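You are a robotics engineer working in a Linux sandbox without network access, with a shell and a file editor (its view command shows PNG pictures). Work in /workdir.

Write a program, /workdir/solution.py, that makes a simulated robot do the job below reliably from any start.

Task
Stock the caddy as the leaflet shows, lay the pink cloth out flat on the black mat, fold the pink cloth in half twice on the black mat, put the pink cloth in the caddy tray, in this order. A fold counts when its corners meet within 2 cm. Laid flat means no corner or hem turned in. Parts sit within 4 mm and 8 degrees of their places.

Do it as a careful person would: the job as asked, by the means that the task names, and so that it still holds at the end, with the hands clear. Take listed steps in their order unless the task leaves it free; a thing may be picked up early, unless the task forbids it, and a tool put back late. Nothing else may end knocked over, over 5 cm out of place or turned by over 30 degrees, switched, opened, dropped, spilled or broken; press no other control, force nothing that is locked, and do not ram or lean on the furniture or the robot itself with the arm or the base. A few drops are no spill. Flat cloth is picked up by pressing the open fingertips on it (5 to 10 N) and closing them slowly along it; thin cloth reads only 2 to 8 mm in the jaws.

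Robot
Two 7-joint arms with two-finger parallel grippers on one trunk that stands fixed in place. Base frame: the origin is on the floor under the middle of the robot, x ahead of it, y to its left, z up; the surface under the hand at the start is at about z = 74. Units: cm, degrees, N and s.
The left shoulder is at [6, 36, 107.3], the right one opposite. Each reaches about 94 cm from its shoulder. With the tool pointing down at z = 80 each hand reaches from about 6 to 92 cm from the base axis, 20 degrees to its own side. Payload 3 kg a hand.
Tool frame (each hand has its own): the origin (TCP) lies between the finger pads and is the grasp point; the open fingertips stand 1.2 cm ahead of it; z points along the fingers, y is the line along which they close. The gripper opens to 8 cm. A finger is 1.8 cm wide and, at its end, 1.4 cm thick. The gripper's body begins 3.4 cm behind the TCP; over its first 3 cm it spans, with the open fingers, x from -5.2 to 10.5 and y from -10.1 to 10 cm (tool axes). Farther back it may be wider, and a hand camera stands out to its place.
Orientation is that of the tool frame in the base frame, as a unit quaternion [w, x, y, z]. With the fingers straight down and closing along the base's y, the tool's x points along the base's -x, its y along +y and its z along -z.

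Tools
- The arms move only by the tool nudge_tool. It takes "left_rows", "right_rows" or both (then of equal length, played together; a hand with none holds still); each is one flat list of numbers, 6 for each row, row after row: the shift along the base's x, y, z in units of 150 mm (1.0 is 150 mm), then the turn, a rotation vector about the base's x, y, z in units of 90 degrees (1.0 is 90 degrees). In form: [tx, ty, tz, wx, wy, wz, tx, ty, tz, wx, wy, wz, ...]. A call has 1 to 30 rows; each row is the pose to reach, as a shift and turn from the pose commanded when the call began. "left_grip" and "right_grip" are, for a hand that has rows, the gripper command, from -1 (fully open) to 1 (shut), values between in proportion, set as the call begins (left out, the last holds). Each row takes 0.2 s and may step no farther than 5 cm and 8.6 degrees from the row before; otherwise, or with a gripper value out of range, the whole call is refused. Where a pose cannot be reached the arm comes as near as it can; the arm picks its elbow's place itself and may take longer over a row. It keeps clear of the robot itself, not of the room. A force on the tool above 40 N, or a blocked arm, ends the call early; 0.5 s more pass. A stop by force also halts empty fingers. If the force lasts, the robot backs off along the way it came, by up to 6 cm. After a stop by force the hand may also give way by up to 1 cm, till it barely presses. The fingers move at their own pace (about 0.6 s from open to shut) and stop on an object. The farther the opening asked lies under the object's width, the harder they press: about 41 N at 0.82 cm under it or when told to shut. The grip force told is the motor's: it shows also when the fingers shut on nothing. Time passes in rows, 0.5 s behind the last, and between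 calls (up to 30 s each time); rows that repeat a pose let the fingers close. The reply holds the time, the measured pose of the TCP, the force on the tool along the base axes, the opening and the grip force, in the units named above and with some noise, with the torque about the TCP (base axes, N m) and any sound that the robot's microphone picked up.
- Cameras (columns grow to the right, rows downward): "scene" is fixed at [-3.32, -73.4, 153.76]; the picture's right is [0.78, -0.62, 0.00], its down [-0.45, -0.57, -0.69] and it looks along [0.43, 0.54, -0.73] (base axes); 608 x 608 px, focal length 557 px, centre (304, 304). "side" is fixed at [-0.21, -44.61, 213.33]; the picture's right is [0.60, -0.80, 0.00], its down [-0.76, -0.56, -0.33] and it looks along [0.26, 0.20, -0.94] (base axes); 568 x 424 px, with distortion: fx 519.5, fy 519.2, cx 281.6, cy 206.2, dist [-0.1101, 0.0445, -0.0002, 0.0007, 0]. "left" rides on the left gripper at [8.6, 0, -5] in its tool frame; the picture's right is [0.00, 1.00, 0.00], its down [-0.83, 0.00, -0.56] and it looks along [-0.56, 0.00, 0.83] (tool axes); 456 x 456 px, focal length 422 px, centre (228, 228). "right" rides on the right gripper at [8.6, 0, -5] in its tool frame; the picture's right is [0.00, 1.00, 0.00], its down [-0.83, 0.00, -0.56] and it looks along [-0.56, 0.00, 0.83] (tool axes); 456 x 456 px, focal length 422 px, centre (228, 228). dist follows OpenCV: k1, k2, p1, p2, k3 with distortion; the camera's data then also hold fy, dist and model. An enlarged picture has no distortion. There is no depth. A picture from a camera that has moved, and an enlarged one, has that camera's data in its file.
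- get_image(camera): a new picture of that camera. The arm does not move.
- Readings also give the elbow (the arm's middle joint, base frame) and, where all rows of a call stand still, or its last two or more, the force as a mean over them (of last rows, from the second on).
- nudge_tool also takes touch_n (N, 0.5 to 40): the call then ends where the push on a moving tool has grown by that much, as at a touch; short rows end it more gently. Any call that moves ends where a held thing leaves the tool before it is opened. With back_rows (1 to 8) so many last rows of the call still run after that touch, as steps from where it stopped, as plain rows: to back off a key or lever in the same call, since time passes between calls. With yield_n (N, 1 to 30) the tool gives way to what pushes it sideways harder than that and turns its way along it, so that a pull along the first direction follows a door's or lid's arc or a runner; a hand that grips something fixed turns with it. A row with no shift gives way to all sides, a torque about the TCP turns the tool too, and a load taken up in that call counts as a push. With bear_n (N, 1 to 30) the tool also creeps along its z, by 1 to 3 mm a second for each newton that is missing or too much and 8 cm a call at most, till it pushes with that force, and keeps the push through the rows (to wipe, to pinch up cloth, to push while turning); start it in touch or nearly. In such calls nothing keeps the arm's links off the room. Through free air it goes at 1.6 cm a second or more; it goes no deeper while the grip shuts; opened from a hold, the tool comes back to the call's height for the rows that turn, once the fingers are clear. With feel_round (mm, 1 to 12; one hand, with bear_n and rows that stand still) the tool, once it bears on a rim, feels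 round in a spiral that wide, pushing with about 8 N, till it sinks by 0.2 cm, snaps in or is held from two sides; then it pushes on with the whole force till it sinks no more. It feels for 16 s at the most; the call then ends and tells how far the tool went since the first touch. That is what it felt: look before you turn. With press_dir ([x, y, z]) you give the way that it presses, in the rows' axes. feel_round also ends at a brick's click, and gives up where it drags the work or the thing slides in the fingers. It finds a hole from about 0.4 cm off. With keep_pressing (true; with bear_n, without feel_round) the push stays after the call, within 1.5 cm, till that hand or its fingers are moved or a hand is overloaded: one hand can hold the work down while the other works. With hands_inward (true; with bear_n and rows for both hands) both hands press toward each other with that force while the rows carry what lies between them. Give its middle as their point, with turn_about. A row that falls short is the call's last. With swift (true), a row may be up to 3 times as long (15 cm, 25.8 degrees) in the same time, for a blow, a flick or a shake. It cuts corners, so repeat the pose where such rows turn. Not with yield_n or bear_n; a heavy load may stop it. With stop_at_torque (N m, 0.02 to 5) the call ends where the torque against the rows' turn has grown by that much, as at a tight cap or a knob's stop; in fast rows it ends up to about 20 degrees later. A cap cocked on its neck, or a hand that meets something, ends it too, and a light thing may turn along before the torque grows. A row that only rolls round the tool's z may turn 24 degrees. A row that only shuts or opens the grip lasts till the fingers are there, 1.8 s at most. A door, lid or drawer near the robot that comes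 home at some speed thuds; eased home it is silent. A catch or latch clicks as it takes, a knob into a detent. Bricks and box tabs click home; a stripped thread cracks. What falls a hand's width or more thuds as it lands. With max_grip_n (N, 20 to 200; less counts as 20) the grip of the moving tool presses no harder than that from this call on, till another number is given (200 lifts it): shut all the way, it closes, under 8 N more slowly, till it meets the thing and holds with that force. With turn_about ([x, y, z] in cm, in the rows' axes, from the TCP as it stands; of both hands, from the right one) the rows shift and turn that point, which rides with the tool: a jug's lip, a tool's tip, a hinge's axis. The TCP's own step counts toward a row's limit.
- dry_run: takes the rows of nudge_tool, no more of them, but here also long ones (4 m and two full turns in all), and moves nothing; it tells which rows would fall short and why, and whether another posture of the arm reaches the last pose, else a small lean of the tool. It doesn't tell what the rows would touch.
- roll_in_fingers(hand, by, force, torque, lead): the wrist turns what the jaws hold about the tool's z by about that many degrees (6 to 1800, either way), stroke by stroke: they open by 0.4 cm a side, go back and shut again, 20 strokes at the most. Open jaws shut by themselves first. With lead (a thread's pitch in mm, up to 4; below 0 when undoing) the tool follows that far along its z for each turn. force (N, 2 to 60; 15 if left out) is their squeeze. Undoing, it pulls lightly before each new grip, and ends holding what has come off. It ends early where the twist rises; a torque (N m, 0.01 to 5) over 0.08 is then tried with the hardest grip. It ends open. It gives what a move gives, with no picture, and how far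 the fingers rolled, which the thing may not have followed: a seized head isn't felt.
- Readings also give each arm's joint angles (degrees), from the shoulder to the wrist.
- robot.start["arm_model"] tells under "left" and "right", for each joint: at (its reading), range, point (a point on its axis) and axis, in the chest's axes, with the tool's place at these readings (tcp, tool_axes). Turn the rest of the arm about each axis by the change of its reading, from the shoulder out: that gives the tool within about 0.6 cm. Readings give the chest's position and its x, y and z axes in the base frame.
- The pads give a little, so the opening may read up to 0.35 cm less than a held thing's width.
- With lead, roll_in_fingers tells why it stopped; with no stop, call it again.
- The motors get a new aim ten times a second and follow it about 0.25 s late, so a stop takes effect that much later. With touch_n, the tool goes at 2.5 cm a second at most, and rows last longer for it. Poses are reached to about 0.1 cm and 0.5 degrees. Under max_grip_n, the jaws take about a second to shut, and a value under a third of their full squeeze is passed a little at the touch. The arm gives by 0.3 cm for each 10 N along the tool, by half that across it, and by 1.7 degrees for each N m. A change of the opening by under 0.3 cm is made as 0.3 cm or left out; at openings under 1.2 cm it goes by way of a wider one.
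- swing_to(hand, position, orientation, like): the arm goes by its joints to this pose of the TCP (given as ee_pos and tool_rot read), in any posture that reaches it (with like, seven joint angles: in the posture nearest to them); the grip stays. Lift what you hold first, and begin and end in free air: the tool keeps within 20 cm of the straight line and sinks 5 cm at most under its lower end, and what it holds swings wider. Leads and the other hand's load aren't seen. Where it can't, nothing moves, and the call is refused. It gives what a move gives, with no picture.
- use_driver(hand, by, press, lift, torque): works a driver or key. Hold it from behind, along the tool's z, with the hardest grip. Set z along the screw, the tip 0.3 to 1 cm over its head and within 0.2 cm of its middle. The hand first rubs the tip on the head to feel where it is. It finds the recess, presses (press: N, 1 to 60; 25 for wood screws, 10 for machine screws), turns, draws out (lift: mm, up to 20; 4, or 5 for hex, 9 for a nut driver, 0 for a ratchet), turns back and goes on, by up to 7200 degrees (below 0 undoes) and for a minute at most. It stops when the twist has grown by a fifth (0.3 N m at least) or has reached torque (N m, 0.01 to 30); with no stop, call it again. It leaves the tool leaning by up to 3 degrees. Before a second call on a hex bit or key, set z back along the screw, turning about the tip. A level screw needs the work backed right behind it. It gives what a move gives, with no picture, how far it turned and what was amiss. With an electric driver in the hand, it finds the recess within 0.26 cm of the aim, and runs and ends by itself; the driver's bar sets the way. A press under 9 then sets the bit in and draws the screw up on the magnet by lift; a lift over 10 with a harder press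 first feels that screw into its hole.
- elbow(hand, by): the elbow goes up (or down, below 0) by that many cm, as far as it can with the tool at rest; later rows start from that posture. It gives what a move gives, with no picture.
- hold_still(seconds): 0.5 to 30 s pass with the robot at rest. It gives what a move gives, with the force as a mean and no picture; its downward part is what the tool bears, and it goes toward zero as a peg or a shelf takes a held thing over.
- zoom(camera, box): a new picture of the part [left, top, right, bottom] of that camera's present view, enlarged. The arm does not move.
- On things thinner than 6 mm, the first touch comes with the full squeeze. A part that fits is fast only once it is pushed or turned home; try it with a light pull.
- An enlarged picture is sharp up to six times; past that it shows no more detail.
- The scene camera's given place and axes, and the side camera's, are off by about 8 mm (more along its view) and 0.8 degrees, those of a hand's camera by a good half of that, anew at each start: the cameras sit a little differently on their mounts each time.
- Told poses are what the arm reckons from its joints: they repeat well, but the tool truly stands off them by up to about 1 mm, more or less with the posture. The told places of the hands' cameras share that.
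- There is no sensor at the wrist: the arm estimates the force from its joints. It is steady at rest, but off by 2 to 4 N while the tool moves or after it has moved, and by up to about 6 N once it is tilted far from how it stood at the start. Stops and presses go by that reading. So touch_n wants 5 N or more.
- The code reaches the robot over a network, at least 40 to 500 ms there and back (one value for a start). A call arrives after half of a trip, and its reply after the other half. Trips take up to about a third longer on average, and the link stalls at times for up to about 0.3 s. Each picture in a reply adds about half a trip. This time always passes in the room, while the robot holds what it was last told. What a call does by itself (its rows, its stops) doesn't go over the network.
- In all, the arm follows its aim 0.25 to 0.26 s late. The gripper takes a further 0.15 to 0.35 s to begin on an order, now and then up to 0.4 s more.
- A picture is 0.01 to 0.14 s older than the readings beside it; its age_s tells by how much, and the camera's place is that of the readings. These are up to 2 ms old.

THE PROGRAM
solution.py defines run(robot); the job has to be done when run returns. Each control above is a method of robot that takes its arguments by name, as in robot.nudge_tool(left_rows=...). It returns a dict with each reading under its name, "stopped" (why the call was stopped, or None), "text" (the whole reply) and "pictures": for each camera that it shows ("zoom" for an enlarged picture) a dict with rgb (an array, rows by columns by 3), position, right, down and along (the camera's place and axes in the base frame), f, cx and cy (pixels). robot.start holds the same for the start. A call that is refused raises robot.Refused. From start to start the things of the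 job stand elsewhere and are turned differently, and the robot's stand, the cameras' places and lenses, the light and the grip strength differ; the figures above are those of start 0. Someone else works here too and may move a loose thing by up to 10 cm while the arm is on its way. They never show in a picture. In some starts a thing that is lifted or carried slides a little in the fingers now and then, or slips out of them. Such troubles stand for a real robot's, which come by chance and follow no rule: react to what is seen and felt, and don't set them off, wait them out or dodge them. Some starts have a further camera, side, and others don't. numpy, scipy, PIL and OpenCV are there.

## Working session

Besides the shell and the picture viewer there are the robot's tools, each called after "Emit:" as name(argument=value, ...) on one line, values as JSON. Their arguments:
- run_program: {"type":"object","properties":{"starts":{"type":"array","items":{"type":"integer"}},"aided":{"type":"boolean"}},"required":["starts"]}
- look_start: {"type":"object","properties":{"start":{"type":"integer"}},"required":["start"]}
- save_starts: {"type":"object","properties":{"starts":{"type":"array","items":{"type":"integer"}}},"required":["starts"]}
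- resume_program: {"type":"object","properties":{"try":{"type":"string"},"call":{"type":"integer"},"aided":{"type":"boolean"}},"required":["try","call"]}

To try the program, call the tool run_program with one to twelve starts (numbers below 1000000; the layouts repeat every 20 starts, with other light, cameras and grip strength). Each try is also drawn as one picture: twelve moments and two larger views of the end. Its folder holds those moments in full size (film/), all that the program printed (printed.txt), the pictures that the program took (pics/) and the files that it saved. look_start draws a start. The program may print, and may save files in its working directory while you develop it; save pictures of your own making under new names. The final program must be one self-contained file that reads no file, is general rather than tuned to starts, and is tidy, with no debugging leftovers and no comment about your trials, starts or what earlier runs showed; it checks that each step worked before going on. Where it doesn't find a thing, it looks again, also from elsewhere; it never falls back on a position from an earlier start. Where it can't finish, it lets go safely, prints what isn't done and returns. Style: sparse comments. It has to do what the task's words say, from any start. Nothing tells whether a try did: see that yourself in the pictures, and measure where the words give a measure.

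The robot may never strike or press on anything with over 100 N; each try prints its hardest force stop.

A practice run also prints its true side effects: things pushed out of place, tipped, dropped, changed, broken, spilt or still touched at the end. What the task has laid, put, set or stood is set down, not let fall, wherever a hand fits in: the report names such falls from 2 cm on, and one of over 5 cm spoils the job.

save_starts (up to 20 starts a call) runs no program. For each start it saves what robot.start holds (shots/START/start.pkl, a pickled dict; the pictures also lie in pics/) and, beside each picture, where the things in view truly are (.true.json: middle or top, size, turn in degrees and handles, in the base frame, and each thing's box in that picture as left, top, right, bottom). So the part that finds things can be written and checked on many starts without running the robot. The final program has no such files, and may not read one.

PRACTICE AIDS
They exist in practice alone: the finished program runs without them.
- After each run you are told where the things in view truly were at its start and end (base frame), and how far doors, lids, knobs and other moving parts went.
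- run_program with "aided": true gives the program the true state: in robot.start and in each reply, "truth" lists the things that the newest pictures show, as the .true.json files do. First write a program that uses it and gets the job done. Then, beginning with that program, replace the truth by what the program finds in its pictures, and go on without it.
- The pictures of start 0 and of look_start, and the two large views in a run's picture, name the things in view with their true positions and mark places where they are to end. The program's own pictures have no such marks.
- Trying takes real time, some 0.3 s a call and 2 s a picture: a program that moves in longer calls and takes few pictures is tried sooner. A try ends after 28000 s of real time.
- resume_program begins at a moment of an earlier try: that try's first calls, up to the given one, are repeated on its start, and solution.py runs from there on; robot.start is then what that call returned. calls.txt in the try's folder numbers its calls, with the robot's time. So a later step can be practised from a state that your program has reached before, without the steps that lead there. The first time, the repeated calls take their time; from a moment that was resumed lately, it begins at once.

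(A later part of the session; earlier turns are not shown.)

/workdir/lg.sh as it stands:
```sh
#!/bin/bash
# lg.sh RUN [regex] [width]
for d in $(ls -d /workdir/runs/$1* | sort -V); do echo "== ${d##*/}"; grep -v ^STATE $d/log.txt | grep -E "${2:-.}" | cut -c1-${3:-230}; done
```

```bash
cd /workdir && cat src2/e_shape.py src2/f_hands.py src2/g_spread.py src2/h_fold.py
```

```text
# ---------------------------------------------------------------- the cloth in pictures

CLOTH = 30.0
CLOTH_LEVEL = MAT_TOP + 0.1
PINCH_OPENING = 4.5


def pink_mask(view):
    red, green, blue = cv2.split(view.smooth)
    excess, share = red - green, (red - green) / (red + green + 8)
    pink = view.hue_mask(295, 358, 0.14) & (excess > 14)
    if pink.sum() < 200:
        return np.zeros_like(pink)
    nearby = cv2.dilate(excess, np.ones((7, 7), np.uint8))
    coloured = cv2.dilate((share > 0.55 * np.median(share[pink])).astype(np.uint8), np.ones((5, 5), np.uint8)) > 0
    return coloured & (excess > np.maximum(0.3 * nearby, 7)) & (blue > 0.93 * green) & view.clear


class Shape:
    """The cloth's outline as one view shows it."""

    def __init__(self, view, level=CLOTH_LEVEL):
        self.view = view
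        self.plan = plan = Plan(view.ground(view.centre, level), 42, 0.1)
        outlines = plan.outlines(plan.opened(view.sample(pink_mask(view), plan.xy, level) > 0.5, 0.1))
        self.area = signed_area(outlines[0]) if outlines else 0.0
        if self.area < 15:
            return
        self.outline = outlines[0]
        cells = np.round((self.outline - plan.origin)[:, ::-1] / plan.cell).astype(np.int32)
        self.mask = cv2.fillPoly(np.zeros(plan.xy.shape[:2], np.uint8), [cells], 1)
        self.depth = cv2.distanceTransform(self.mask, cv2.DIST_L2, 5) * plan.cell
        self.centre = plan.xy[self.mask > 0].mean(0)
        self.in_view = cv2.erode(view.sees(plan.xy, level).astype(np.uint8), plan.disc(0.5))
        self.whole = plan.at(self.in_view, self.outline).all()

    def extreme(self, direction):
        along = self.outline @ unit(direction)
        return self.outline[along > along.max() - 0.12].mean(0)

    def inward(self, tip, radius=6.0):
        near = (self.mask > 0) & (np.linalg.norm(self.plan.xy - tip, axis=2) < radius)
        return bearing(self.plan.xy[near].mean(0) - tip)

    def tips(self):
        """The outline's pointed places, those that stick out most first."""
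        points = self.outline
        ahead, behind = np.roll(points, -35, 0) - points, np.roll(points, 35, 0) - points
        angle = np.degrees(np.arctan2(cross(ahead, behind), (ahead * behind).sum(1))) % 360
        sharp = np.flatnonzero((angle == ndimage.minimum_filter1d(angle, 50, mode="wrap")) & (angle < 135))
        reach = {k: norm(points[k] - self.centre) + 0.3 * points[k][1] - max(angle[k] - 95, 0) / 8 for k in sharp}
        return [points[k] for k in sorted(reach, key=reach.get, reverse=True)] + [self.centre]

    def room(self, spots, yaw):
        """How far inside the outline the edges of both open fingertips come down, for a pinch at each spot."""
        return np.array([self.plan.at(self.depth, spots + side * (PINCH_OPENING / 2 + 0.5) * heading(yaw + 90)
                                      + edge * heading(yaw)) for side in (-1, 1) for edge in (-0.45, 0.45)])

    def pinch_near(self, tip, yaw):
        """The place near tip where both fingertips come down on cloth, or astride a narrow end."""
        spots = Plan(tip, 6, 0.15).xy.reshape(-1, 2)
        middle, distance = self.plan.at(self.depth, spots), np.linalg.norm(spots - tip, axis=1)
        cost = np.abs(distance - 3.3) + 5 * np.maximum(distance - 4.2, 0) - 1.5 * np.minimum(middle, 1.5)
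        return spots[np.argmin(cost + 1.5 * np.maximum(0.4 - self.room(spots, yaw), 0).sum(0))]

    def pinch_inside(self, corner, yaw):
        """The place nearest to the corner where both fingertips are well on the cloth."""
        spots = Plan(corner, 9, 0.1).xy.reshape(-1, 2)
        short = np.maximum(0.9 - self.room(spots, yaw).min(0), 0)
        return spots[np.argmin(np.linalg.norm(spots - corner, axis=1) + 30 * short)]

    def corners(self, box):
        """The outermost points toward the box's near right, far right, far left and near left."""
        return np.array([self.extreme(a * box.u + b * box.v) for a, b in ((-1, -1), (1, -1), (1, 1), (-1, 1))])

    def hem_at(self, point, outward):
        """Where the line through point in this direction leaves the cloth."""
        line = point + np.outer(np.arange(-8, 8, 0.05), outward)
        inside = np.flatnonzero(self.plan.at(self.mask, line))
        return line[inside[-1]] if len(inside) else point


# ---------------------------------------------------------------- handling cloth

EMPTY = 0.13
LAY_RUN = (0.0, 3.5, 8.5, 19.5, 45.0)
LAY_HEIGHT = (3.4, 5.3, 8.8, 18.8, 46.0)


class Handler:
    """The ways of taking, carrying and putting down the cloth."""

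    def __init__(self, bench):
        self.bench, self.arms, self.mat = bench, bench.arms, bench.mat
        self.holding = set()
        self.last_seen = self.mat.point(0, 25)

    def see(self, near=None, distance=50):
        """The whole cloth from above, with both hands free."""
        if self.arms.aim[LEFT][1] - self.arms.aim[RIGHT][1] < 12:
            self.bench.rest(*HANDS)
        spots = [self.last_seen if near is None else near] + [self.mat.point(0, v) for v in (0, 35, -35)]
        for spot in spots:
            for extra in (0, 6, 12):
                hand = min(HANDS, key=lambda h: norm(spot - SHOULDER[h][:2]) - 12 * SIDE[h])
                aside = self.bench.rest_pose(OTHER[hand])
                aside[1] = SIDE[hand] * min(SIDE[hand] * aside[1], SIDE[hand] * spot[1] - 42)
                self.bench.travel({hand: look_pose(hand, spot + vec(2, 0), TABLE, distance + extra),
                                   OTHER[hand]: aside}, exact=False, opening=8)
                shape = Shape(self.bench.view(hand))
                if shape.area < 15:
                    break
                spot = self.last_seen = shape.centre
                if shape.whole or extra == 12:
                    return shape
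        raise Failed("the pink cloth was not found")

    def see_tip(self, hand, near, direction):
        """The cloth's end in this direction, while the other hand holds it."""
        for _ in range(3):
            shape = Shape(self.bench.look(hand, near, TABLE, 34))
            if shape.area < 15:
                near = near - 10 * direction
                continue
            near = shape.extreme(direction)
            if shape.plan.at(shape.in_view, near + 2 * direction):
                return shape, near
        raise Failed("the cloth's end was not seen")

    def press(self, hands, deeper=0.15):
        """Feels for the surface with each hand, then bears on it with a few newtons."""
        for hand in hands:
            start = self.arms.aim[hand]
            self.arms.move(hand, at_height(start, TABLE + 0.6), step=0.3, touch_n=5)
            self.arms.aim[hand] = at_height(start, self.arms.aim[hand][2])
        self.arms.follow({h: [shifted(self.arms.aim[h], dz=-deeper)] for h in hands})

    def shut(self, hands):
        for _ in range(4):
            if not self.arms.set_opening(hands, 0, rows=2):
                break
            self.arms.follow({h: [shifted(self.arms.aim[h], dz=-0.08)] for h in hands})

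    def pinch(self, grips, opening=PINCH_OPENING, height=TABLE + 3.2, in_turn=False):
        self.bench.travel({h: at_height(p, height) for h, p in grips.items()}, opening=opening)
        for missing in [[h] for h in grips] if in_turn else [list(grips)]:
            for deeper in (0.15, 0.2, 0.25):
                self.press(missing, deeper)
                self.shut(missing)
                self.arms.follow({h: [shifted(self.arms.aim[h], dz=0.1 if in_turn else 0.9)] for h in missing})
                self.holding |= {h for h in missing if self.arms.width(h) >= EMPTY}
                missing = [h for h in missing if h not in self.holding]
                if not missing:
                    break
                self.arms.follow({h: [shifted(self.arms.aim[h], dz=0.8)] for h in missing})
                self.arms.set_opening(missing, opening)
            else:
                raise Failed("the fingers did not get hold of the cloth")

    def carry(self, paths, step=3.0, **options):
        """Follows the paths, leaning the hands where the reach needs it, and checks that the cloth is still held."""
        paths = {h: [leaned(h, p) for p in path] for h, path in paths.items()}
        stopped = self.arms.follow(paths, step=step, **options)
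        if any(self.arms.width(h) < EMPTY - 0.03 for h in self.holding):
            raise Failed("the cloth slipped out of the fingers")
        if stopped and "touch_n" not in options:
            raise Failed(stopped)
        return stopped

    def side_by_side(self, middle, gap, z, yaws):
        return {h: pose(middle + SIDE[h] * gap / 2 * self.mat.v, z, self.mat.yaw + yaws[h]) for h in HANDS}

    def gap(self):
        return norm(self.arms.aim[LEFT][:2] - self.arms.aim[RIGHT][:2])

    def stretch(self, middle, gap, most, z, yaws, pull=5):
        """Lifts the cloth with both hands and draws them apart till it is taut. Returns their distance."""
        start = self.side_by_side(middle, gap, z, yaws)
        rise = {h: at_height((self.arms.aim[h] * 3 + start[h]) / 4, (self.arms.aim[h][2] + z) / 2) for h in HANDS}
        self.carry({h: [rise[h], start[h]] for h in HANDS})
        taut = self.carry({h: [p] for h, p in self.side_by_side(middle, most, z, yaws).items()}, step=0.22, touch_n=pull)
        return self.gap() - (0.4 if taut else 0)

    def lay(self, ends, direction, length):
        """Draws the hanging cloth onto the table, the hands coming down to their ends along direction."""
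        runs = [length] + [s for s in LAY_RUN[::-1] if s < length - 1]
        paths = {h: [at_height(shifted(end, *-direction * s), TABLE + np.interp(s, LAY_RUN, LAY_HEIGHT)) for s in runs]
                 for h, end in ends.items()}
        top = {h: shifted(path[0], dz=3) for h, path in paths.items()}
        self.carry({h: [at_height(self.arms.aim[h], max(self.arms.aim[h][2], top[h][2] - 12)), top[h]] for h in ends})
        self.carry(paths, step=2.0)

    def release(self, hands=HANDS, opening=4.0):
        hands = [h for h in hands if h in self.holding]
        if hands:
            self.holding -= set(hands)
            self.arms.set_opening(hands, opening, rows=2)
            self.arms.follow({h: [shifted(self.arms.aim[h], dz=8)] for h in hands})

    def put_down(self):
        """After a mishap: sets down on the mat whatever is still held."""
        held = [h for h in self.holding if self.arms.width(h) >= EMPTY - 0.03]
        if len(held) == 1:
            hand = held[0]
            self.bench.rest(OTHER[hand])
            goal = pose(self.mat.point(-6, 5 * SIDE[hand]), TABLE + 40, -60 * SIDE[hand])
            self.arms.move(hand, leaned(hand, at_height(self.arms.aim[hand], goal[2])), leaned(hand, goal), step=3)
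        if held:
            self.arms.follow({h: [leaned(h, at_height(self.arms.aim[h], TABLE + 6))] for h in held}, step=2.5)
            self.last_seen = np.mean([self.arms.aim[h][:2] for h in held], 0)
        self.release()

    def slide(self, starts, ends):
        """Presses the shut fingertips on the cloth's leading hem and draws it over the mat."""
        poses = {}
        for hand in starts:
            far = max((starts[hand], ends[hand]), key=lambda xy: abs(norm(xy - SHOULDER[hand][:2]) - 55))
            poses[hand] = leaned(hand, pose(far, TABLE + 1.7, self.mat.yaw), most=20, sideways=False)
        low = {h: lowest_point(poses[h]) for h in starts}
        self.bench.travel({h: vec(*starts[h] - low[h], TABLE + 2.8, *poses[h][3:]) for h in starts}, opening=0)
        self.press(list(starts), 0.12)
        levels = {h: self.arms.aim[h][2] for h in starts}
        for ease in (0, 0.05, 0.1):
            goals = {h: [vec(*ends[h] - low[h], levels[h] + ease, *poses[h][3:])] for h in starts}
            if not self.arms.follow(goals, step=0.6):
                break
        self.arms.follow({h: [shifted(self.arms.aim[h], dz=4)] for h in starts})


def lowest_point(p):
    """Where the fingertips touch down, from the TCP."""
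    return attitude(p).apply([0.9 * np.clip(p[4] / 4, -1, 1), 0, FINGERTIP])[:2]


# ---------------------------------------------------------------- laying the cloth flat

class Spreader:
    """Opens the crumpled cloth and lays it flat on the mat."""

    def __init__(self, handler):
        self.do, self.arms, self.mat = handler, handler.arms, handler.mat
        x, y = self.mat.centre
        self.home = self.mat.point(np.clip(55 - x, -2, 1), 1.8)
        self.work = vec(max(45, x - 10), np.clip(0, y + 7, y + 22))

    def take_tip(self, shape, tips):
        """Pinches one of the tips with the left hand. Returns the yaw at which the cloth trails to the right."""
        for tip in tips:
            inward = shape.inward(tip)
            yaw = wrap(inward + 35, 180) - 35
            grip = leaned(LEFT, pose(shape.pinch_near(tip, yaw), TABLE + 1.5, yaw), most=16, sideways=False)
            if stretch_of(LEFT, grip) < 70.5 and self.mat.local(grip[:2])[1] > -12:
                self.do.pinch({LEFT: grip}, height=TABLE + 7)
                return self.mat.yaw + (-90 if abs(wrap(yaw - inward)) < 90 else 70)
        raise Failed("no end of the cloth is in reach")

    def hold_diagonal(self, shape):
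        """Hung by one corner, the cloth trails the opposite one; hung by any other point, it trails some corner."""
        tips, end = shape.tips(), self.work + 21 * self.mat.v
        for _ in range(4):
            self.do.bench.rest(RIGHT)
            yaw = self.take_tip(shape, tips)
            self.do.lay({LEFT: pose(end, 0, yaw)}, self.mat.v, 41)
            shape, tip = self.do.see_tip(RIGHT, end - 31 * self.mat.v, -self.mat.v)
            self.note("kite", shape, tip, norm(tip - end))
            if norm(tip - end) > 31:
                turn = np.clip(shape.inward(tip), 60, 120)
                self.do.pinch({RIGHT: pose(shape.pinch_near(tip, turn), 0, turn)}, height=TABLE + 4)
                return {LEFT: yaw - self.mat.yaw, RIGHT: 90}
            self.do.release()
            tips = [tip]
        raise Failed("two opposite corners were not found")

    def note(self, *what):
        pass

    def open_out(self, shape):
        """The taut diagonal is laid as a triangle; its upper apex and one end of the diagonal are then neighbours."""
        yaws = self.hold_diagonal(shape)
        u, v = self.mat.u, self.mat.v
        apex = self.work - 7 * u + 3 * v
        gap = self.do.stretch(apex, self.do.gap() - 3, 37, TABLE + 29, yaws, pull=8)
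        self.note("diagonal", gap)
        if gap < 31:
            raise Failed("the hands do not hold opposite corners")
        ends = self.do.side_by_side(apex + 22 * u, gap, 0, yaws)
        ends[RIGHT][4] = 15
        self.do.lay(ends, u, 24)
        self.do.release([LEFT])
        shape, tip = self.do.see_tip(LEFT, apex + 5 * u + 4 * v, -u)
        self.note("triangle", shape, tip)
        yaw = np.clip(shape.inward(tip), -30, 10)
        self.do.pinch({LEFT: pose(shape.pinch_near(tip, yaw), 0, yaw)}, height=TABLE + 4)
        yaws = {LEFT: -50, RIGHT: 50}
        end = self.mat.point(min(-16, 48.5 - self.mat.centre[0]), 6)
        gap = self.do.stretch(end + 15 * u, 20, 28, TABLE + 36, yaws)
        self.note("edge", gap)
        self.do.lay(self.do.side_by_side(end, gap, 0, yaws), -u, 28)
        self.do.release()

    def lay_again(self, shape, end, direction):
        """Takes the two corners that lie in this direction and draws the cloth out behind them."""
        corners = shape.corners(self.mat)
        corners = dict(zip((RIGHT, LEFT), corners[[1, 2] if direction @ self.mat.u > 0 else [0, 3]]))
        turn = np.clip(wrap(bearing(corners[LEFT] - corners[RIGHT]) - 90), -25, 25)
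        self.do.pinch({h: pose(shape.pinch_inside(corners[h], turn - 90 * SIDE[h]), 0, turn - 90 * SIDE[h]) for h in HANDS})
        yaws = {LEFT: -90, RIGHT: 90}
        gap = self.do.stretch(end - 16 * direction, min(self.do.gap(), 26) - 1, 28, TABLE + 33, yaws)
        self.note("edge", gap)
        self.do.lay(self.do.side_by_side(end, gap, 0, yaws), direction, 28)
        self.do.release()

    def draw_home(self, shape):
        """Draws the cloth to its place by the far hem, which unrolls what is tucked under the near one."""
        _, right, left, _ = shape.corners(self.mat)
        along = unit(left - right)
        inward = vec(-along[1], along[0])
        reach = max(norm(left - right) / 2 - 3, 11.5)
        starts = {h: shape.hem_at((left + right) / 2 + SIDE[h] * reach * along, -inward) + 1.1 * inward for h in HANDS}
        ends = {h: self.home + (CLOTH / 2 - 1.1) * self.mat.u + SIDE[h] * reach * self.mat.v for h in HANDS}
        self.do.slide(starts, ends)


# ---------------------------------------------------------------- folding and stowing

# The hands' way while the hanging fold is drawn out: distance past the middle of where it comes to lie, and height.
FOLD_WAY = ((-10.0, 19.0), (-10.0, 16.0), (-5.0, 11.0), (1.0, 5.5), (5.0, 3.5), (6.5, 2.7))
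STOW_WAY = ((-8.5, 17.0), (-7.0, 14.0), (-2.5, 9.0), (1.5, 5.5), (4.5, 4.0), (5.5, 3.3))


class Folder:
    """Folds by pinching both ends of the fold line, lifting till the halves hang together, and drawing them out."""

    def __init__(self, handler, home):
        self.do, self.arms, self.mat, self.home = handler, handler.arms, handler.mat, home

    def draw_out(self, middle, direction, thickness=0.0):
        """Lays what hangs between the hands with its middle here and the fold toward direction."""
        held = {h: self.arms.aim[h] for h in HANDS}
        across = vec(-direction[1], direction[0])
        span = held[LEFT][:2] - held[RIGHT][:2]
        across *= np.sign(across @ span)
        turn = wrap(bearing(across) - bearing(span))
        paths = {h: [shifted(p, dz=9)] for h, p in held.items()}
        for hand, p in held.items():
            line = middle + SIDE[hand] * across * norm(span) / 2
            paths[hand] += [pose(line + s * direction, TABLE + z + thickness, p[3] + turn, p[4]) for s, z in FOLD_WAY]
        self.do.carry({h: path[:2] for h, path in paths.items()}, step=2.0)
        self.do.carry({h: path[2:] for h, path in paths.items()}, step=1.5)
        self.do.release()

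    def first_grips(self, shape):
        box = Box.around(shape.outline)
        far = LEFT if box.centre[1] > 0 else RIGHT
        grips = {}
        for hand, side in ((OTHER[far], -1), (far, 1)):
            spot = shape.hem_at(box.point(side * CLOTH / 2, 0.0), side * box.u) - side * 1.3 * box.u
            worst = pose(spot - SIDE[hand] * 8 * box.v, TABLE + 2, box.yaw)
            grip = pose(spot, 0, box.yaw, 15 if side < 0 else leaned(hand, worst, 16, False)[4])
            grips[hand] = shifted(grip, *-lowest_point(grip))
        return grips

    def fold_first(self, shape):
        self.do.pinch(self.first_grips(shape))
        self.draw_out(self.home, -self.mat.v)

    def second_grips(self, shape):
        box = Box.around(shape.outline)
        grips = {}
        for hand, inside, pitch in ((LEFT, 0.3, 15), (RIGHT, 0.6, 8)):
            out = SIDE[hand] * box.v
            grip = pose(shape.hem_at(box.centre + CLOTH / 4 * out, out) - inside * out, 0, bearing(-out), pitch)
            grips[hand] = shifted(grip, *-lowest_point(grip))
        return grips

    def fold_second(self, shape):
        grips = self.second_grips(shape)
        self.do.pinch(grips, opening=5, in_turn=True)
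        self.draw_out(self.home - (3.5 + np.clip(self.home[0] - 60, 0, 3)) * self.mat.u, -self.mat.u, 0.2)

    def stow(self, shape, tray):
        """Scoops up the last fold, one finger on the mat and one on the cloth, and draws it out in the tray."""
        box = Box.around(shape.outline)
        edge = shape.hem_at(box.point(-box.size[0] / 2, 0), -box.u)
        self.do.bench.rest(LEFT)
        self.do.bench.travel({RIGHT: pose(edge + 2.0 * box.u, TABLE + 4, box.yaw + 90, 0, 2)}, opening=5)
        self.do.press([RIGHT], 0.12)
        for opening in np.arange(4.3, 0.7, -0.7):
            self.arms.move(RIGHT, shifted(self.arms.aim[RIGHT], *0.35 * box.u), opening=opening)
        self.do.shut([RIGHT])
        self.do.holding.add(RIGHT)
        self.note("scooped", self.arms.width(RIGHT))
        held = self.arms.aim[RIGHT]
        way = [pose(tray.centre - s * tray.u, TABLE + z, tray.yaw + 90) for s, z in STOW_WAY]
        self.do.carry({RIGHT: [shifted(held, *6 * box.u, 10), at_height(shifted(held, *10 * box.u), TABLE + 30),
                               at_height(way[0], TABLE + 30), shifted(way[0], dz=4)]}, step=2.0)
        self.do.carry({RIGHT: way}, step=1.5)
        self.do.release(opening=3)

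    def note(self, *what):
        pass
```

```bash
cd /workdir && cat src2/t_dev.py src2/t_run.py src2/t_x.py
```

```text
import pickle, time, os
np.set_printoptions(precision=1,suppress=True,linewidth=200)
LOG=open('log.txt','w')
def log(*a):
    LOG.write(' '.join(str(round(float(x),2)) if isinstance(x,(float,np.floating)) else str(x).replace('\n','') for x in a)+'\n'); LOG.flush()
class Spy:
    def __init__(s,r):
        s.r=r; s.start=r.start; s.Refused=r.Refused; s.T={t['name']:t for t in r.start.get('truth',[])}; s.t=r.start.get('time',0); s.n=0; s.k=0
        if 'left_ee_pos' not in s.start: s.start=r.hold_still(seconds=0.5); s.n+=1
    def __getattr__(s,n):
        f=getattr(s.r,n)
        def g(**k):
            o=f(**k); s.n+=1
            for t in o.get('truth',[]): s.T[t['name']]=t
            s.t=o.get('time',s.t)
            if o.get('stopped') and ('touch_n' not in k or '40 N' in o['stopped'] or 'left the' in o['stopped']): log('   !',s.t,o['stopped'][:75])
            if 'feel_round' in k: log('   feel',o['text'].split('time:')[0][:200],o['right_ee_pos'])
            return o
        return g
    def cloth(s):
        c=s.T.get('pink cloth')
        return (np.array(c['own_corners']).round(1).tolist(),c['lies_open'],c['top_z']) if c else None
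    def note(s,tag,*w):
        rest=[]
        for x in w:
            if isinstance(x,(Shape,View)):
                v=x.view if isinstance(x,Shape) else x
                im=v.rgb.clip(0,255).astype(np.uint8)[...,::-1].copy()
                for y in w:
                    if isinstance(y,np.ndarray) and y.shape[-1]==2:
                        for p in v.project(y.reshape(-1,2),74.4): cv2.circle(im,tuple(int(t) for t in p),3,(0,255,255),1)
                c=s.T.get('pink cloth')
                if c:
                    for i,q in enumerate(c['own_corners']):
                        p=v.project(vec(*q[:2]),q[2]); cv2.drawMarker(im,tuple(int(t) for t in np.clip(p,-999,999)),(255,255,0),cv2.MARKER_CROSS,6)
                cv2.imwrite(f'n{s.k:02d}_{tag}.png',im); pickle.dump((v.__dict__|{'smooth':None,'hsv':None,'rgb':v.rgb.astype(np.uint8)},c),open(f'n{s.k:02d}_{tag}.pkl','wb')); s.k+=1
                if isinstance(x,Shape): rest.append(f'area {x.area/900:.3f}')
            else: rest.append(x)
        log(f'[{s.n}] {s.t:.0f}',tag,*rest,'|',s.cloth())
def setup(robot,stock=True):
    R=Spy(robot); B=Bench(R)
    of=B.arms.follow
    def follow(paths,**k):
        r=of(paths,**k)
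        if r=='out of reach': log('   ! reach',R.t,{h:(p[-1].round(0).tolist(),B.arms.aim[h].round(0).tolist(),round(stretch_of(h,p[-1])),B.arms.reading[h+'_joint angles']) for h,p in paths.items()})
        return r
    B.arms.follow=follow
    st=STATES.get(f"{robot.start.get('time',0):.1f}")
    if st: B.mat=Box(*st['mat']); B.caddy=Box(*st['caddy']); B.mounts={h:np.array(m) for h,m in st['mounts'].items()}
    else:
        B.survey()
        if stock and R.start.get('time',0)<5: Stocker(B).run()
        else: B.locate_caddy()
    log('STATE',repr(dict(mat=(B.mat.centre.tolist(),float(B.mat.yaw),B.mat.size.tolist()),caddy=(B.caddy.centre.tolist(),float(B.caddy.yaw),B.caddy.size.tolist()),mounts={h:m.tolist() for h,m in B.mounts.items()})))
    H=Handler(B); op=H.pinch
    def pinch(g,**k):
        try: op(g,**k)
        finally: log('   pinch',{h:(B.arms.aim[h].round(1).tolist(),B.arms.width(h)) for h in g})
    H.pinch=pinch
    return R,B,H
def run(robot):
    try:
        R,B,H=setup(robot,False)
        S=Spreader(H); S.note=R.note; F=Folder(H,S.home); F.note=R.note
        u=B.mat.u
        def see(tag,d=50):
            sh=H.see(S.home,d); R.note(tag,sh,sh.corners(B.mat),Box.around(sh.outline).size); return sh
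        sh=H.see(); R.note('pile',sh,np.array(sh.tips()[:1]))
        for k in range(3):
            try: S.open_out(sh); break
            except Failed as e: log('FAILED',e); H.put_down(); sh=H.see()
        sh=see('laid1')
        S.lay_again(sh,B.mat.point(min(10,74-B.mat.centre[0]),6),u); sh=see('laid2')
        S.lay_again(sh,S.home-18.5*u,-u); sh=see('laid3')
        S.draw_home(sh); sh=see('flat',42)
        F.fold_first(sh); sh=see('fold1',36)
        F.fold_second(sh); sh=see('fold2',28)
        F.stow(sh,Box(B.caddy.point(0,-2.7),B.caddy.yaw,(18.6,18.6)))
        R.note('tray',B.look(RIGHT,B.caddy.point(0,-2.7),TABLE,32))
    except Failed as e: print('FAILED',e); log('FAILED',e)
FOLD_WAY = ((-15.0, 20.0), (-15.0, 16.8), (-10.0, 15.0), (-5.0, 11.0), (1.0, 5.5), (5.0, 3.5), (6.5, 2.7))
def run(robot):
    try:
        R,B,H=setup(robot,False)
        S=Spreader(H); F=Folder(H,S.home)
        u,v=B.mat.u,B.mat.v; A=B.arms
        def see(tag,d=36):
            sh=H.see(S.home,d); R.note(tag,sh,Box.around(sh.outline).size); return sh
        sh=see('fold1'); box=Box.around(sh.outline); out=box.v
        hem=sh.hem_at(box.centre+7.5*out,out)-0.3*out; edge=sh.hem_at(box.centre-7.5*out,-out)+0.3*out
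        def grip(hand,inside,z,pitch=15):
            o=out*SIDE[hand]; g=pose((hem if hand==LEFT else edge)-inside*o,z,bearing(-o),pitch); return shifted(g,*-lowest_point(g))
        B.travel({RIGHT:grip(RIGHT,5.0,TABLE+3,14),LEFT:grip(LEFT,0.0,TABLE+3.5,20)},opening=5)
        vw=B.view(LEFT); t=vec(-out[1],out[0])
        s=np.arange(-2,2,0.02); xy=hem+np.arange(-2.5,2.6,0.5)[:,None,None]*t+s[None,:,None]*out
        m=vw.sample(pink_mask(vw),xy,74.35)>0.5; e=np.array([s[np.flatnonzero(r)[-1]] for r in m]); log('hem',(e*10).round(1))
        hem=hem+np.median(e)*out
        R.note('before',vw,hem)
        H.press([RIGHT],0.17); log(A.move(RIGHT,shifted(A.aim[RIGHT],*-2.4*out),step=0.4),A.force(RIGHT))
        A.move(LEFT,grip(LEFT,0.4,TABLE+3.0,20)); A.settle(LEFT)
        R.note('held',B.view(LEFT),hem)
        H.press([LEFT],0.15); log('z',A.measured(LEFT)[2],A.force(LEFT),(A.measured(LEFT)-grip(LEFT,0.4,0,20))[:2]*10)
        A.move(RIGHT,shifted(A.aim[RIGHT],*1.0*out),shifted(A.aim[RIGHT],*1.0*out,2.5),step=0.6)
        R.note('landed',B.view(LEFT),hem)
        H.shut([LEFT]); H.holding.add(LEFT); log('w',A.width(LEFT))
        A.move(LEFT,shifted(A.aim[LEFT],dz=0.12)); R.note('pinched',B.view(LEFT))
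        H.pinch({RIGHT:grip(RIGHT,0.0,0,8)},opening=5,in_turn=True); R.note('pinchedR',B.view(RIGHT))
        oc=H.carry
        def carry(*a,**k):
            r=oc(*a,**k); R.note('carry',B.view(LEFT),[A.width(h) for h in HANDS]); return r
        H.carry=carry
        F.draw_out(S.home-3.5*u,-u,0.2)
        sh=see('fold2',28)
    except Failed as e: print('FAILED',e); log('FAILED',e)
```

```bash
cd /workdir
awk '/^def run/,0' runs/051_start0/solution.py; grep -n "def sweep" -A22 runs/051_start0/solution.py | head -40; echo ------; awk '/^def run/,0' runs/053_start0/solution.py; ./lg.sh 053 'drag|flat|laid' 200 | head -40; ./lg.sh 050 . 220 | head -70
```

```text
def run(robot):
    try:
        R,B,H=setup(robot,False)
        S=Spreader(H); S.note=R.note; F=Folder(H,S.home); F.note=R.note
        u,v=B.mat.u,B.mat.v
        def see(tag,d=44):
            sh=H.see(S.home,d); R.note(tag,sh,sh.corners(B.mat),Box.around(sh.outline).size); return sh
        sh=see('laid3')
        for y in (-16,16):
            R.note('stereo',Shape(B.look(LEFT,sh.centre+vec(0,0),TABLE,44) if False else (B.travel({LEFT:pose(sh.centre+vec(0,y),112,0,-26,-np.degrees(np.arctan2(y,43)))},exact=False) or B.view(LEFT))))
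        box=Box.around(sh.outline)
        sweep(R,B,H,box.point(box.size[0]/2,-box.size[1]/2),unit(box.u-box.v)); sh=see('swept')
        slide1(R,B,H,sh,u,S.home,0.2); sh=see('far.2')
        slide1(R,B,H,sh,v,S.home+6*v,4); sh=see('left4')
        slide1(R,B,H,sh,-v,S.home,0.16); sh=see('right.16')
        B.rest(LEFT,RIGHT)
        g=F.first_grips(sh); H.pinch({h:shifted(p,*0.45*v) for h,p in g.items()}); F.draw_out(S.home,-v); sh=see('fold1',36)
        for d,yaw in ((20,0),(16,-90)):
            R.note('hem',B.look(LEFT,S.home+7.5*v,TABLE,d,yaw=yaw))
    except Failed as e: print('FAILED',e); log('FAILED',e)
1183:def sweep(R,B,H,corner,out,hover=0.08):
1184-    A=B.arms
1185-    hand,yaw=pick_hand(corner,[wrap(bearing(out),180)])
1186-    B.rest(OTHER[hand])
1187-    g=leaned(hand,pose(corner,TABLE+1.7,yaw),most=20,sideways=False)
1188-    p0=pose(corner-9*out,TABLE+3,yaw,g[4])
1189-    B.travel({hand:p0},opening=0)
1190-    A.move(hand,at_height(p0,TABLE+0.6),step=0.3,touch_n=5)
1191-    z=A.aim[hand][2]; log('  sweep',hand,A.aim[hand],A.force(hand))
1192-    A.move(hand,at_height(p0,z+0.5),at_height(p0,z+hover))
1193-    log('     ',A.measured(hand)[2],A.force(hand))
1194-    st=A.move(hand,pose(corner+1.0*out,z+hover,yaw,g[4]),step=0.6)
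1195-    log('     ',st,A.measured(hand)[2],A.force(hand))
1196-    A.move(hand,shifted(A.aim[hand],dz=4))
1197-def run(robot):
1198-    try:
1199-        R,B,H=setup(robot,False)
1200-        S=Spreader(H); S.note=R.note; F=Folder(H,S.home); F.note=R.note
1201-        u,v=B.mat.u,B.mat.v
1202-        def see(tag,d=44):
1203-            sh=H.see(S.home,d); R.note(tag,sh,sh.corners(B.mat),Box.around(sh.outline).size); return sh
1204-        sh=see('laid3')
1205-        for y in (-16,16):
------
def run(robot):
    try:
        R,B,H=setup(robot,False)
        u,v=B.mat.u,B.mat.v; A=B.arms
        sh=H.see(B.mat.centre,44); d=u
        for mode,step,inside in ((5,.3,2.2),(.25,.3,2.2),(.2,.6,2.2),(5,.6,1.2),(.3,.6,2.2),(7,.3,2.2),(.2,.2,2.2),(4,.6,2.2),(.25,1.2,2.2),(3,.6,2.2)):
            sh=drag(R,B,H,sh,d,B.mat.point(0,1.8)+2.7*d,mode,step,inside); d=-d
    except Failed as e: print('FAILED',e); log('FAILED',e)
== 053_start0
== 050_start0
[28] 38 pile area 0.246 [[64.9 39.1]] | ([[45.3, 24.0, 74.1], [56.9, 26.7, 74.1], [64.9, 39.3, 74.1], [56.2, 21.8, 74.1]], 0.25, 79.5)
   pinch {'left': ([64.7, 35.3, 76.2, -92.1, 0.0, 0.0], 0.26)}
[40] 71 kite area 0.300 [ 38.9 -16.7] 38.16 | ([[39.0, -16.7, 74.4], [46.4, -3.3, 74.5], [45.7, 24.7, 78.0], [47.6, -1.0, 74.4]], 0.4, 78.0)
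   pinch {'right': ([39.7, -13.5, 76.5, 78.8, 0.0, 0.0], 0.22)}
[47] 89 diagonal 37.0 | ([[37.6, -18.6, 102.3], [37.4, 3.7, 83.9], [38.8, 25.1, 103.6], [40.1, 3.6, 87.1]], 0.1, 103.6)
[53] 102 triangle area 0.326 [42.7  4.2] | ([[59.7, -18.4, 75.9], [42.7, 4.2, 74.4], [64.0, 23.5, 74.3], [47.1, 3.3, 74.4]], 0.48, 77.6)
   pinch {'left': ([46.0, 4.1, 76.6, -3.6, 0.0, 0.0], 0.18)}
[60] 118 edge 23.23 | ([[44.9, -15.4, 109.0], [45.4, 11.6, 110.2], [48.4, 11.8, 82.1], [49.3, -14.2, 87.1]], 0.12, 110.2)
[69] 134 laid1 area 0.915 [[ 29.1 -15. ] [ 57.5 -13.9] [ 57.8  13.4] [ 28.9  12.8]] [29.8 29.9] | ([[29.2, -15.2, 74.6], [28.9, 12.7, 75.0], [57.8, 13.6, 74.5], [55.2, -13.1, 75.3]], 0.94, 76.1)
   pinch {'left': ([54.4, 11.7, 76.2, -90.6, 0.0, 0.0], 0.26), 'right': ([54.6, -12.5, 76.5, 89.4, 0.0, 0.0], 0.3)}
[77] 157 edge 24.92 | ([[43.5, -17.1, 80.7], [40.3, 11.0, 80.6], [42.9, 12.2, 104.5], [42.1, -15.1, 107.1]], 0.07, 107.1)
[86] 175 laid2 area 0.879 [[ 32.9 -17.3] [ 59.6 -18.2] [ 59.2  12.8] [ 33.2  12. ]] [27.7 31.5] | ([[33.0, -17.4, 74.4], [33.0, 12.0, 74.5], [59.4, 11.7, 74.3], [59.4, -15.0, 77.2]], 0.89, 77.2)
   ! 187.4 stopped in row 1 (right hand): the force on the tool passed its limit at 40
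   pinch {'left': ([36.5, 10.6, 76.5, -90.4, -0.2, -0.1], 0.22), 'right': ([36.4, -16.2, 76.5, 89.8, 0.2, 0.0], 0.22)}
[96] 196 edge 26.9 | ([[45.9, -21.1, 104.4], [46.1, 8.7, 104.2], [46.8, 8.2, 80.5], [47.7, -18.9, 82.5]], 0.06, 107.0)
[105] 214 laid3 area 0.900 [[ 28.5 -20.7] [ 54.1 -20.2] [ 55.8   8.3] [ 28.5   8.7]] [27.9 30.2] | ([[29.9, -21.1, 74.1], [29.9, 8.4, 74.1], [55.7, 8.2, 74.5], [53.3, -18.8, 75.8]], 0.92, 75.8)
[117] 235 flat area 0.901 [[ 29.  -20.4] [ 54.6 -19.6] [ 57.9   8.1] [ 29.8   9.1]] [28.6 30.2] | ([[29.6, -20.6, 74.1], [30.1, 8.6, 74.1], [57.9, 8.0, 74.6], [53.5, -18.8, 75.5]], 0.92, 76.1)
   ! reach 239.8 {'left': ([31.0, -6.0, 77.0, -2.0, 15.0, 0.0], [38.0, -6.0, 103.0, -1.0, 0.0, 0.0], 39, [33.6, -0.9, 19.1, 126.6, 0.1, 54.2, 51.7]), 'right': ([56.0, -7.0, 77.0, -2.0, 0.0, 0.0], [51.0, -22.0, 98.0, -1.0
   pinch {'left': ([37.9, -5.8, 76.4, -0.9, 0.2, 0.1], 0.18), 'right': ([50.7, -21.7, 76.4, -1.4, -0.2, 0.5], 0.15)}
   ! reach 311.8 {'left': ([39.0, -13.0, 85.0, 50.0, 0.0, 0.0], [39.0, -13.0, 79.0, 50.0, 0.0, -0.0], 50, [80.3, 36.5, -23.2, 117.2, 26.1, 31.0, 88.9]), 'right': ([59.0, -13.0, 85.0, 50.0, -0.0, 0.0], [59.0, -13.0, 81.0,
   ! 314.6 stopped in row 8 (left hand): the force on the tool passed its limit at 48 
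   ! 316.4 stopped in row 3 (right hand): the force on the tool passed its limit at 40
   ! 318.4 stopped in row 3 (right hand): the force on the tool passed its limit at 40
[146] 318 fold1 area 0.483 [[ 33.6 -13.1] [ 59.8 -12.9] [ 50.5   4.6] [ 30.7  -0.5]] [30.  20.3] | ([[38.5, -0.7, 74.4], [32.9, -0.8, 74.4], [50.3, 4.1, 74.9], [58.8, -10.5, 75.9]], 0.48, 77.8)
   ! 328.9 stopped in row 1 (left hand): the force on the tool passed its limit at 40 
   pinch {'left': ([45.3, 4.7, 75.7, -86.6, 14.0, -0.1], 0.18), 'right': ([46.3, -13.0, 75.8, 93.2, 8.0, 0.0], 0.33)}
[165] 358 fold2 area 0.333 [[ 37.8 -16.6] [ 51.1 -20.4] [ 51.3  -2.9] [ 37.3   2.2]] [15.8 26.8] | ([[52.6, -10.2, 75.8], [47.7, -5.7, 74.8], [41.3, 5.5, 74.6], [47.5, -16.7, 76.6]], 0.33, 77.7)
[176] 380 scooped 0.33 | ([[52.5, -10.4, 75.9], [47.7, -5.6, 74.5], [41.1, 5.4, 74.5], [47.6, -17.0, 76.7]], 0.3, 77.8)
[183] 400 tray | ([[56.7, -44.9, 74.8], [59.1, -41.3, 76.3], [50.9, -35.1, 74.9], [55.1, -50.3, 78.1]], 0.28, 78.9)
== 050_start1
[26] 35 pile area 0.212 [[68.  30.7]] | ([[48.9, 15.7, 74.1], [59.9, 17.3, 74.1], [67.9, 30.9, 74.1], [60.0, 13.3, 74.1]], 0.22, 80.6)
   pinch {'left': ([68.2, 26.8, 76.2, -87.4, 0.0, 0.0], 0.26)}
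[38] 67 kite area 0.238 [ 49.1 -11.2] 32.22 | ([[49.2, -11.2, 74.4], [52.0, -3.1, 74.9], [48.9, 24.5, 78.0], [52.5, 2.0, 75.8]], 0.34, 79.3)
   pinch {'right': ([49.4, -7.5, 76.5, 86.1, 0.0, 0.0], 0.26)}
[46] 89 diagonal 37.0 | ([[40.5, -18.9, 103.6], [41.1, 3.2, 84.4], [41.9, 25.0, 103.6], [42.0, -1.0, 91.2]], 0.14, 103.6)
[52] 102 triangle area 0.301 [46.4  3. ] | ([[62.5, -19.0, 77.1], [46.3, 3.0, 74.4], [64.9, 22.6, 76.3], [53.8, -0.9, 74.4]], 0.45, 78.1)
   pinch {'left': ([49.7, 2.8, 76.4, -3.6, 0.0, 0.0], 0.23)}
[65] 132 edge 22.02 | ([[54.4, -15.3, 110.6], [55.7, 12.0, 108.9], [54.8, 12.3, 85.6], [60.8, -13.8, 92.5]], 0.15, 110.6)
[74] 150 laid1 area 0.660 [[ 40.2 -15.8] [ 63.7 -10.7] [ 65.4  15.7] [ 40.7  12. ]] [29.9 27.6] | ([[40.0, -16.3, 75.0], [40.8, 12.0, 76.1], [65.5, 15.8, 74.2], [61.5, -11.7, 74.4]], 0.7, 77.4)
   pinch {'left': ([62.2, 13.0, 76.2, -93.6, 0.0, 0.0], 0.23), 'right': ([60.7, -7.8, 76.5, 86.4, 0.0, 0.0], 0.21)}
[82] 171 edge 22.48 | ([[51.1, -16.5, 80.3], [49.5, 11.0, 82.6], [55.1, 10.3, 105.0], [53.6, -17.5, 106.9]], 0.1, 107.3)
[89] 186 laid2 area 0.841 [[ 42.7 -17.1] [ 70.4 -17.6] [ 70.8  10.9] [ 44.8  12.1]] [27.9 30.4] | ([[42.7, -17.2, 74.6], [44.6, 12.2, 74.1], [70.8, 10.6, 75.1], [70.4, -17.5, 74.8]], 0.85, 77.3)
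   pinch {'left': ([48.2, 10.5, 76.4, -94.1, 0.0, 0.0], 0.29), 'right': ([46.3, -15.7, 76.5, 85.9, 0.0, 0.0], 0.23)}
[97] 208 edge 26.87 | ([[53.5, -21.5, 104.1], [53.5, 8.1, 102.9], [54.6, 9.9, 82.3], [54.1, -19.2, 81.0]], 0.07, 107.1)
[106] 225 laid3 area 0.856 [[ 36.8 -21.5] [ 62.5 -19.7] [ 61.4   9.7] [ 36.4   8.6]] [26.7 30.4] | ([[37.3, -21.2, 74.1], [39.2, 7.8, 74.3], [61.2, 9.8, 74.7], [62.5, -19.8, 74.6]], 0.88, 77.0)
   ! 235.9 stopped in row 5 (right hand): the force on the tool passed its limit at 40
[119] 248 flat area 0.864 [[ 37.2 -21.3] [ 63.1 -19.8] [ 62.8   9.6] [ 36.8   8.5]] [27.7 30.2] | ([[37.2, -21.1, 74.1], [39.4, 7.9, 74.4], [62.7, 9.5, 74.8], [63.0, -19.9, 74.7]], 0.9, 76.9)
   ! reach 253.5 {'left': ([38.0, -6.0, 77.0, 2.0, 15.0, 0.0], [44.0, -6.0, 104.0, 1.0, 0.0, 0.0], 43, [28.9, 5.4, 19.4, 116.9, -2.4, 58.0, 50.4]), 'right': ([62.0, -5.0, 77.0, 2.0, 0.0, 0.0], [53.0, -23.0, 99.0, 1.0, 0.
   pinch {'left': ([44.2, -6.0, 76.4, 0.9, 0.3, 0.2], 0.2), 'right': ([53.4, -22.9, 77.2, 1.0, 0.1, 0.1], 4.54)}
FAILED the fingers did not get hold of the cloth
== 050_start3
[29] 36 pile area 0.191 [[75.7 51.2]] | ([[57.6, 41.5, 74.4], [68.0, 41.2, 74.1], [75.9, 51.1, 74.2], [61.8, 36.9, 74.1]], 0.21, 79.2)
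   pinch {'left': ([72.9, 48.8, 76.3, 53.4, 0.0, 0.0], 0.25)}
[41] 68 kite area 0.263 [64.8  5.4] 35.24 | ([[64.6, 5.4, 75.1], [57.7, 14.3, 74.6], [58.8, 43.3, 75.5], [49.4, 18.3, 74.4]], 0.36, 78.8)
   ! 77.2 stopped in row 1 (right hand): the force on the tool passed its limit at 40
   ! 79.2 stopped in row 1 (right hand): the force on the tool passed its limit at 40
   pinch {'right': ([63.5, 8.2, 76.3, 115.3, -0.1, -0.1], 0.24)}
[52] 89 diagonal 37.0 | ([[52.0, 0.9, 103.0], [49.3, 16.3, 98.9], [51.3, 43.5, 100.6], [50.1, 23.7, 86.0]], 0.15, 104.9)
[58] 101 triangle area 0.287 [57.1 22.8] | ([[73.8, 0.9, 76.7], [67.9, 15.5, 74.8], [75.6, 40.5, 74.3], [57.0, 22.8, 74.6]], 0.41, 80.2)
   pinch {'left': ([60.4, 22.8, 76.5, -1.6, 0.0, 0.0], 0.2)}
[65] 116 edge 22.64 | ([[62.4, 3.9, 110.0], [66.2, 17.2, 104.6], [61.5, 26.3, 82.7], [61.9, 31.9, 110.6]], 0.14, 111.8)
[74] 133 laid1 area 0.542 [[46.6  3.8] [70.5 21.2] [73.6 31.3] [45.3 32. ]] [28.6 29.1] | ([[46.4, 3.7, 74.1], [55.7, 18.2, 74.8], [73.5, 31.0, 75.1], [45.2, 31.9, 74.5]], 0.56, 77.5)
   ! reach 138.5 {'left': ([70.0, 31.0, 77.0, -107.0, 0.0, 0.0], [70.0, 31.0, 93.0, -101.0, -1.0, -0.0], 56, [-42.5, 39.1, 55.1, 104.2, -39.4, 57.8, -71.5]), 'right': ([68.0, 23.0, 77.0, 73.0, 0.0, 0.0], [66.0, 18.0, 92.
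   ! reach 164.1 {'right': ([66.0, 18.0, 75.0, 68.0, -0.0, 0.0], [65.0, 18.0, 78.0, 68.0, -0.0, -0.0], 73, [42.0, 79.9, 0.3, 31.2, -0.5, 69.1, -25.7])}
   pinch {'left': ([69.6, 30.6, 76.6, -100.6, -1.3, -0.1], 0.21), 'right': ([65.3, 17.5, 76.6, 67.8, 0.1, 0.1], 0.18)}
[98] 192 edge 17.69 | ([[56.1, 9.4, 76.1], [63.8, 8.1, 97.9], [60.3, 27.9, 103.5], [59.4, 29.7, 82.0]], 0.12, 107.1)
[109] 211 laid2 area 0.736 [[44.4  6.9] [74.   8.4] [75.7 29.9] [51.  27.6]] [31.9 26.1] | ([[44.4, 6.8, 74.0], [65.9, 8.9, 74.4], [76.6, 28.1, 74.8], [58.1, 30.7, 74.2]], 0.74, 77.6)
   pinch {'left': ([53.7, 25.3, 76.6, -107.6, 0.0, 0.0], 0.28), 'right': ([48.0, 7.5, 77.2, 72.4, 0.0, 0.0], 4.51)}
FAILED the fingers did not get hold of the cloth
```

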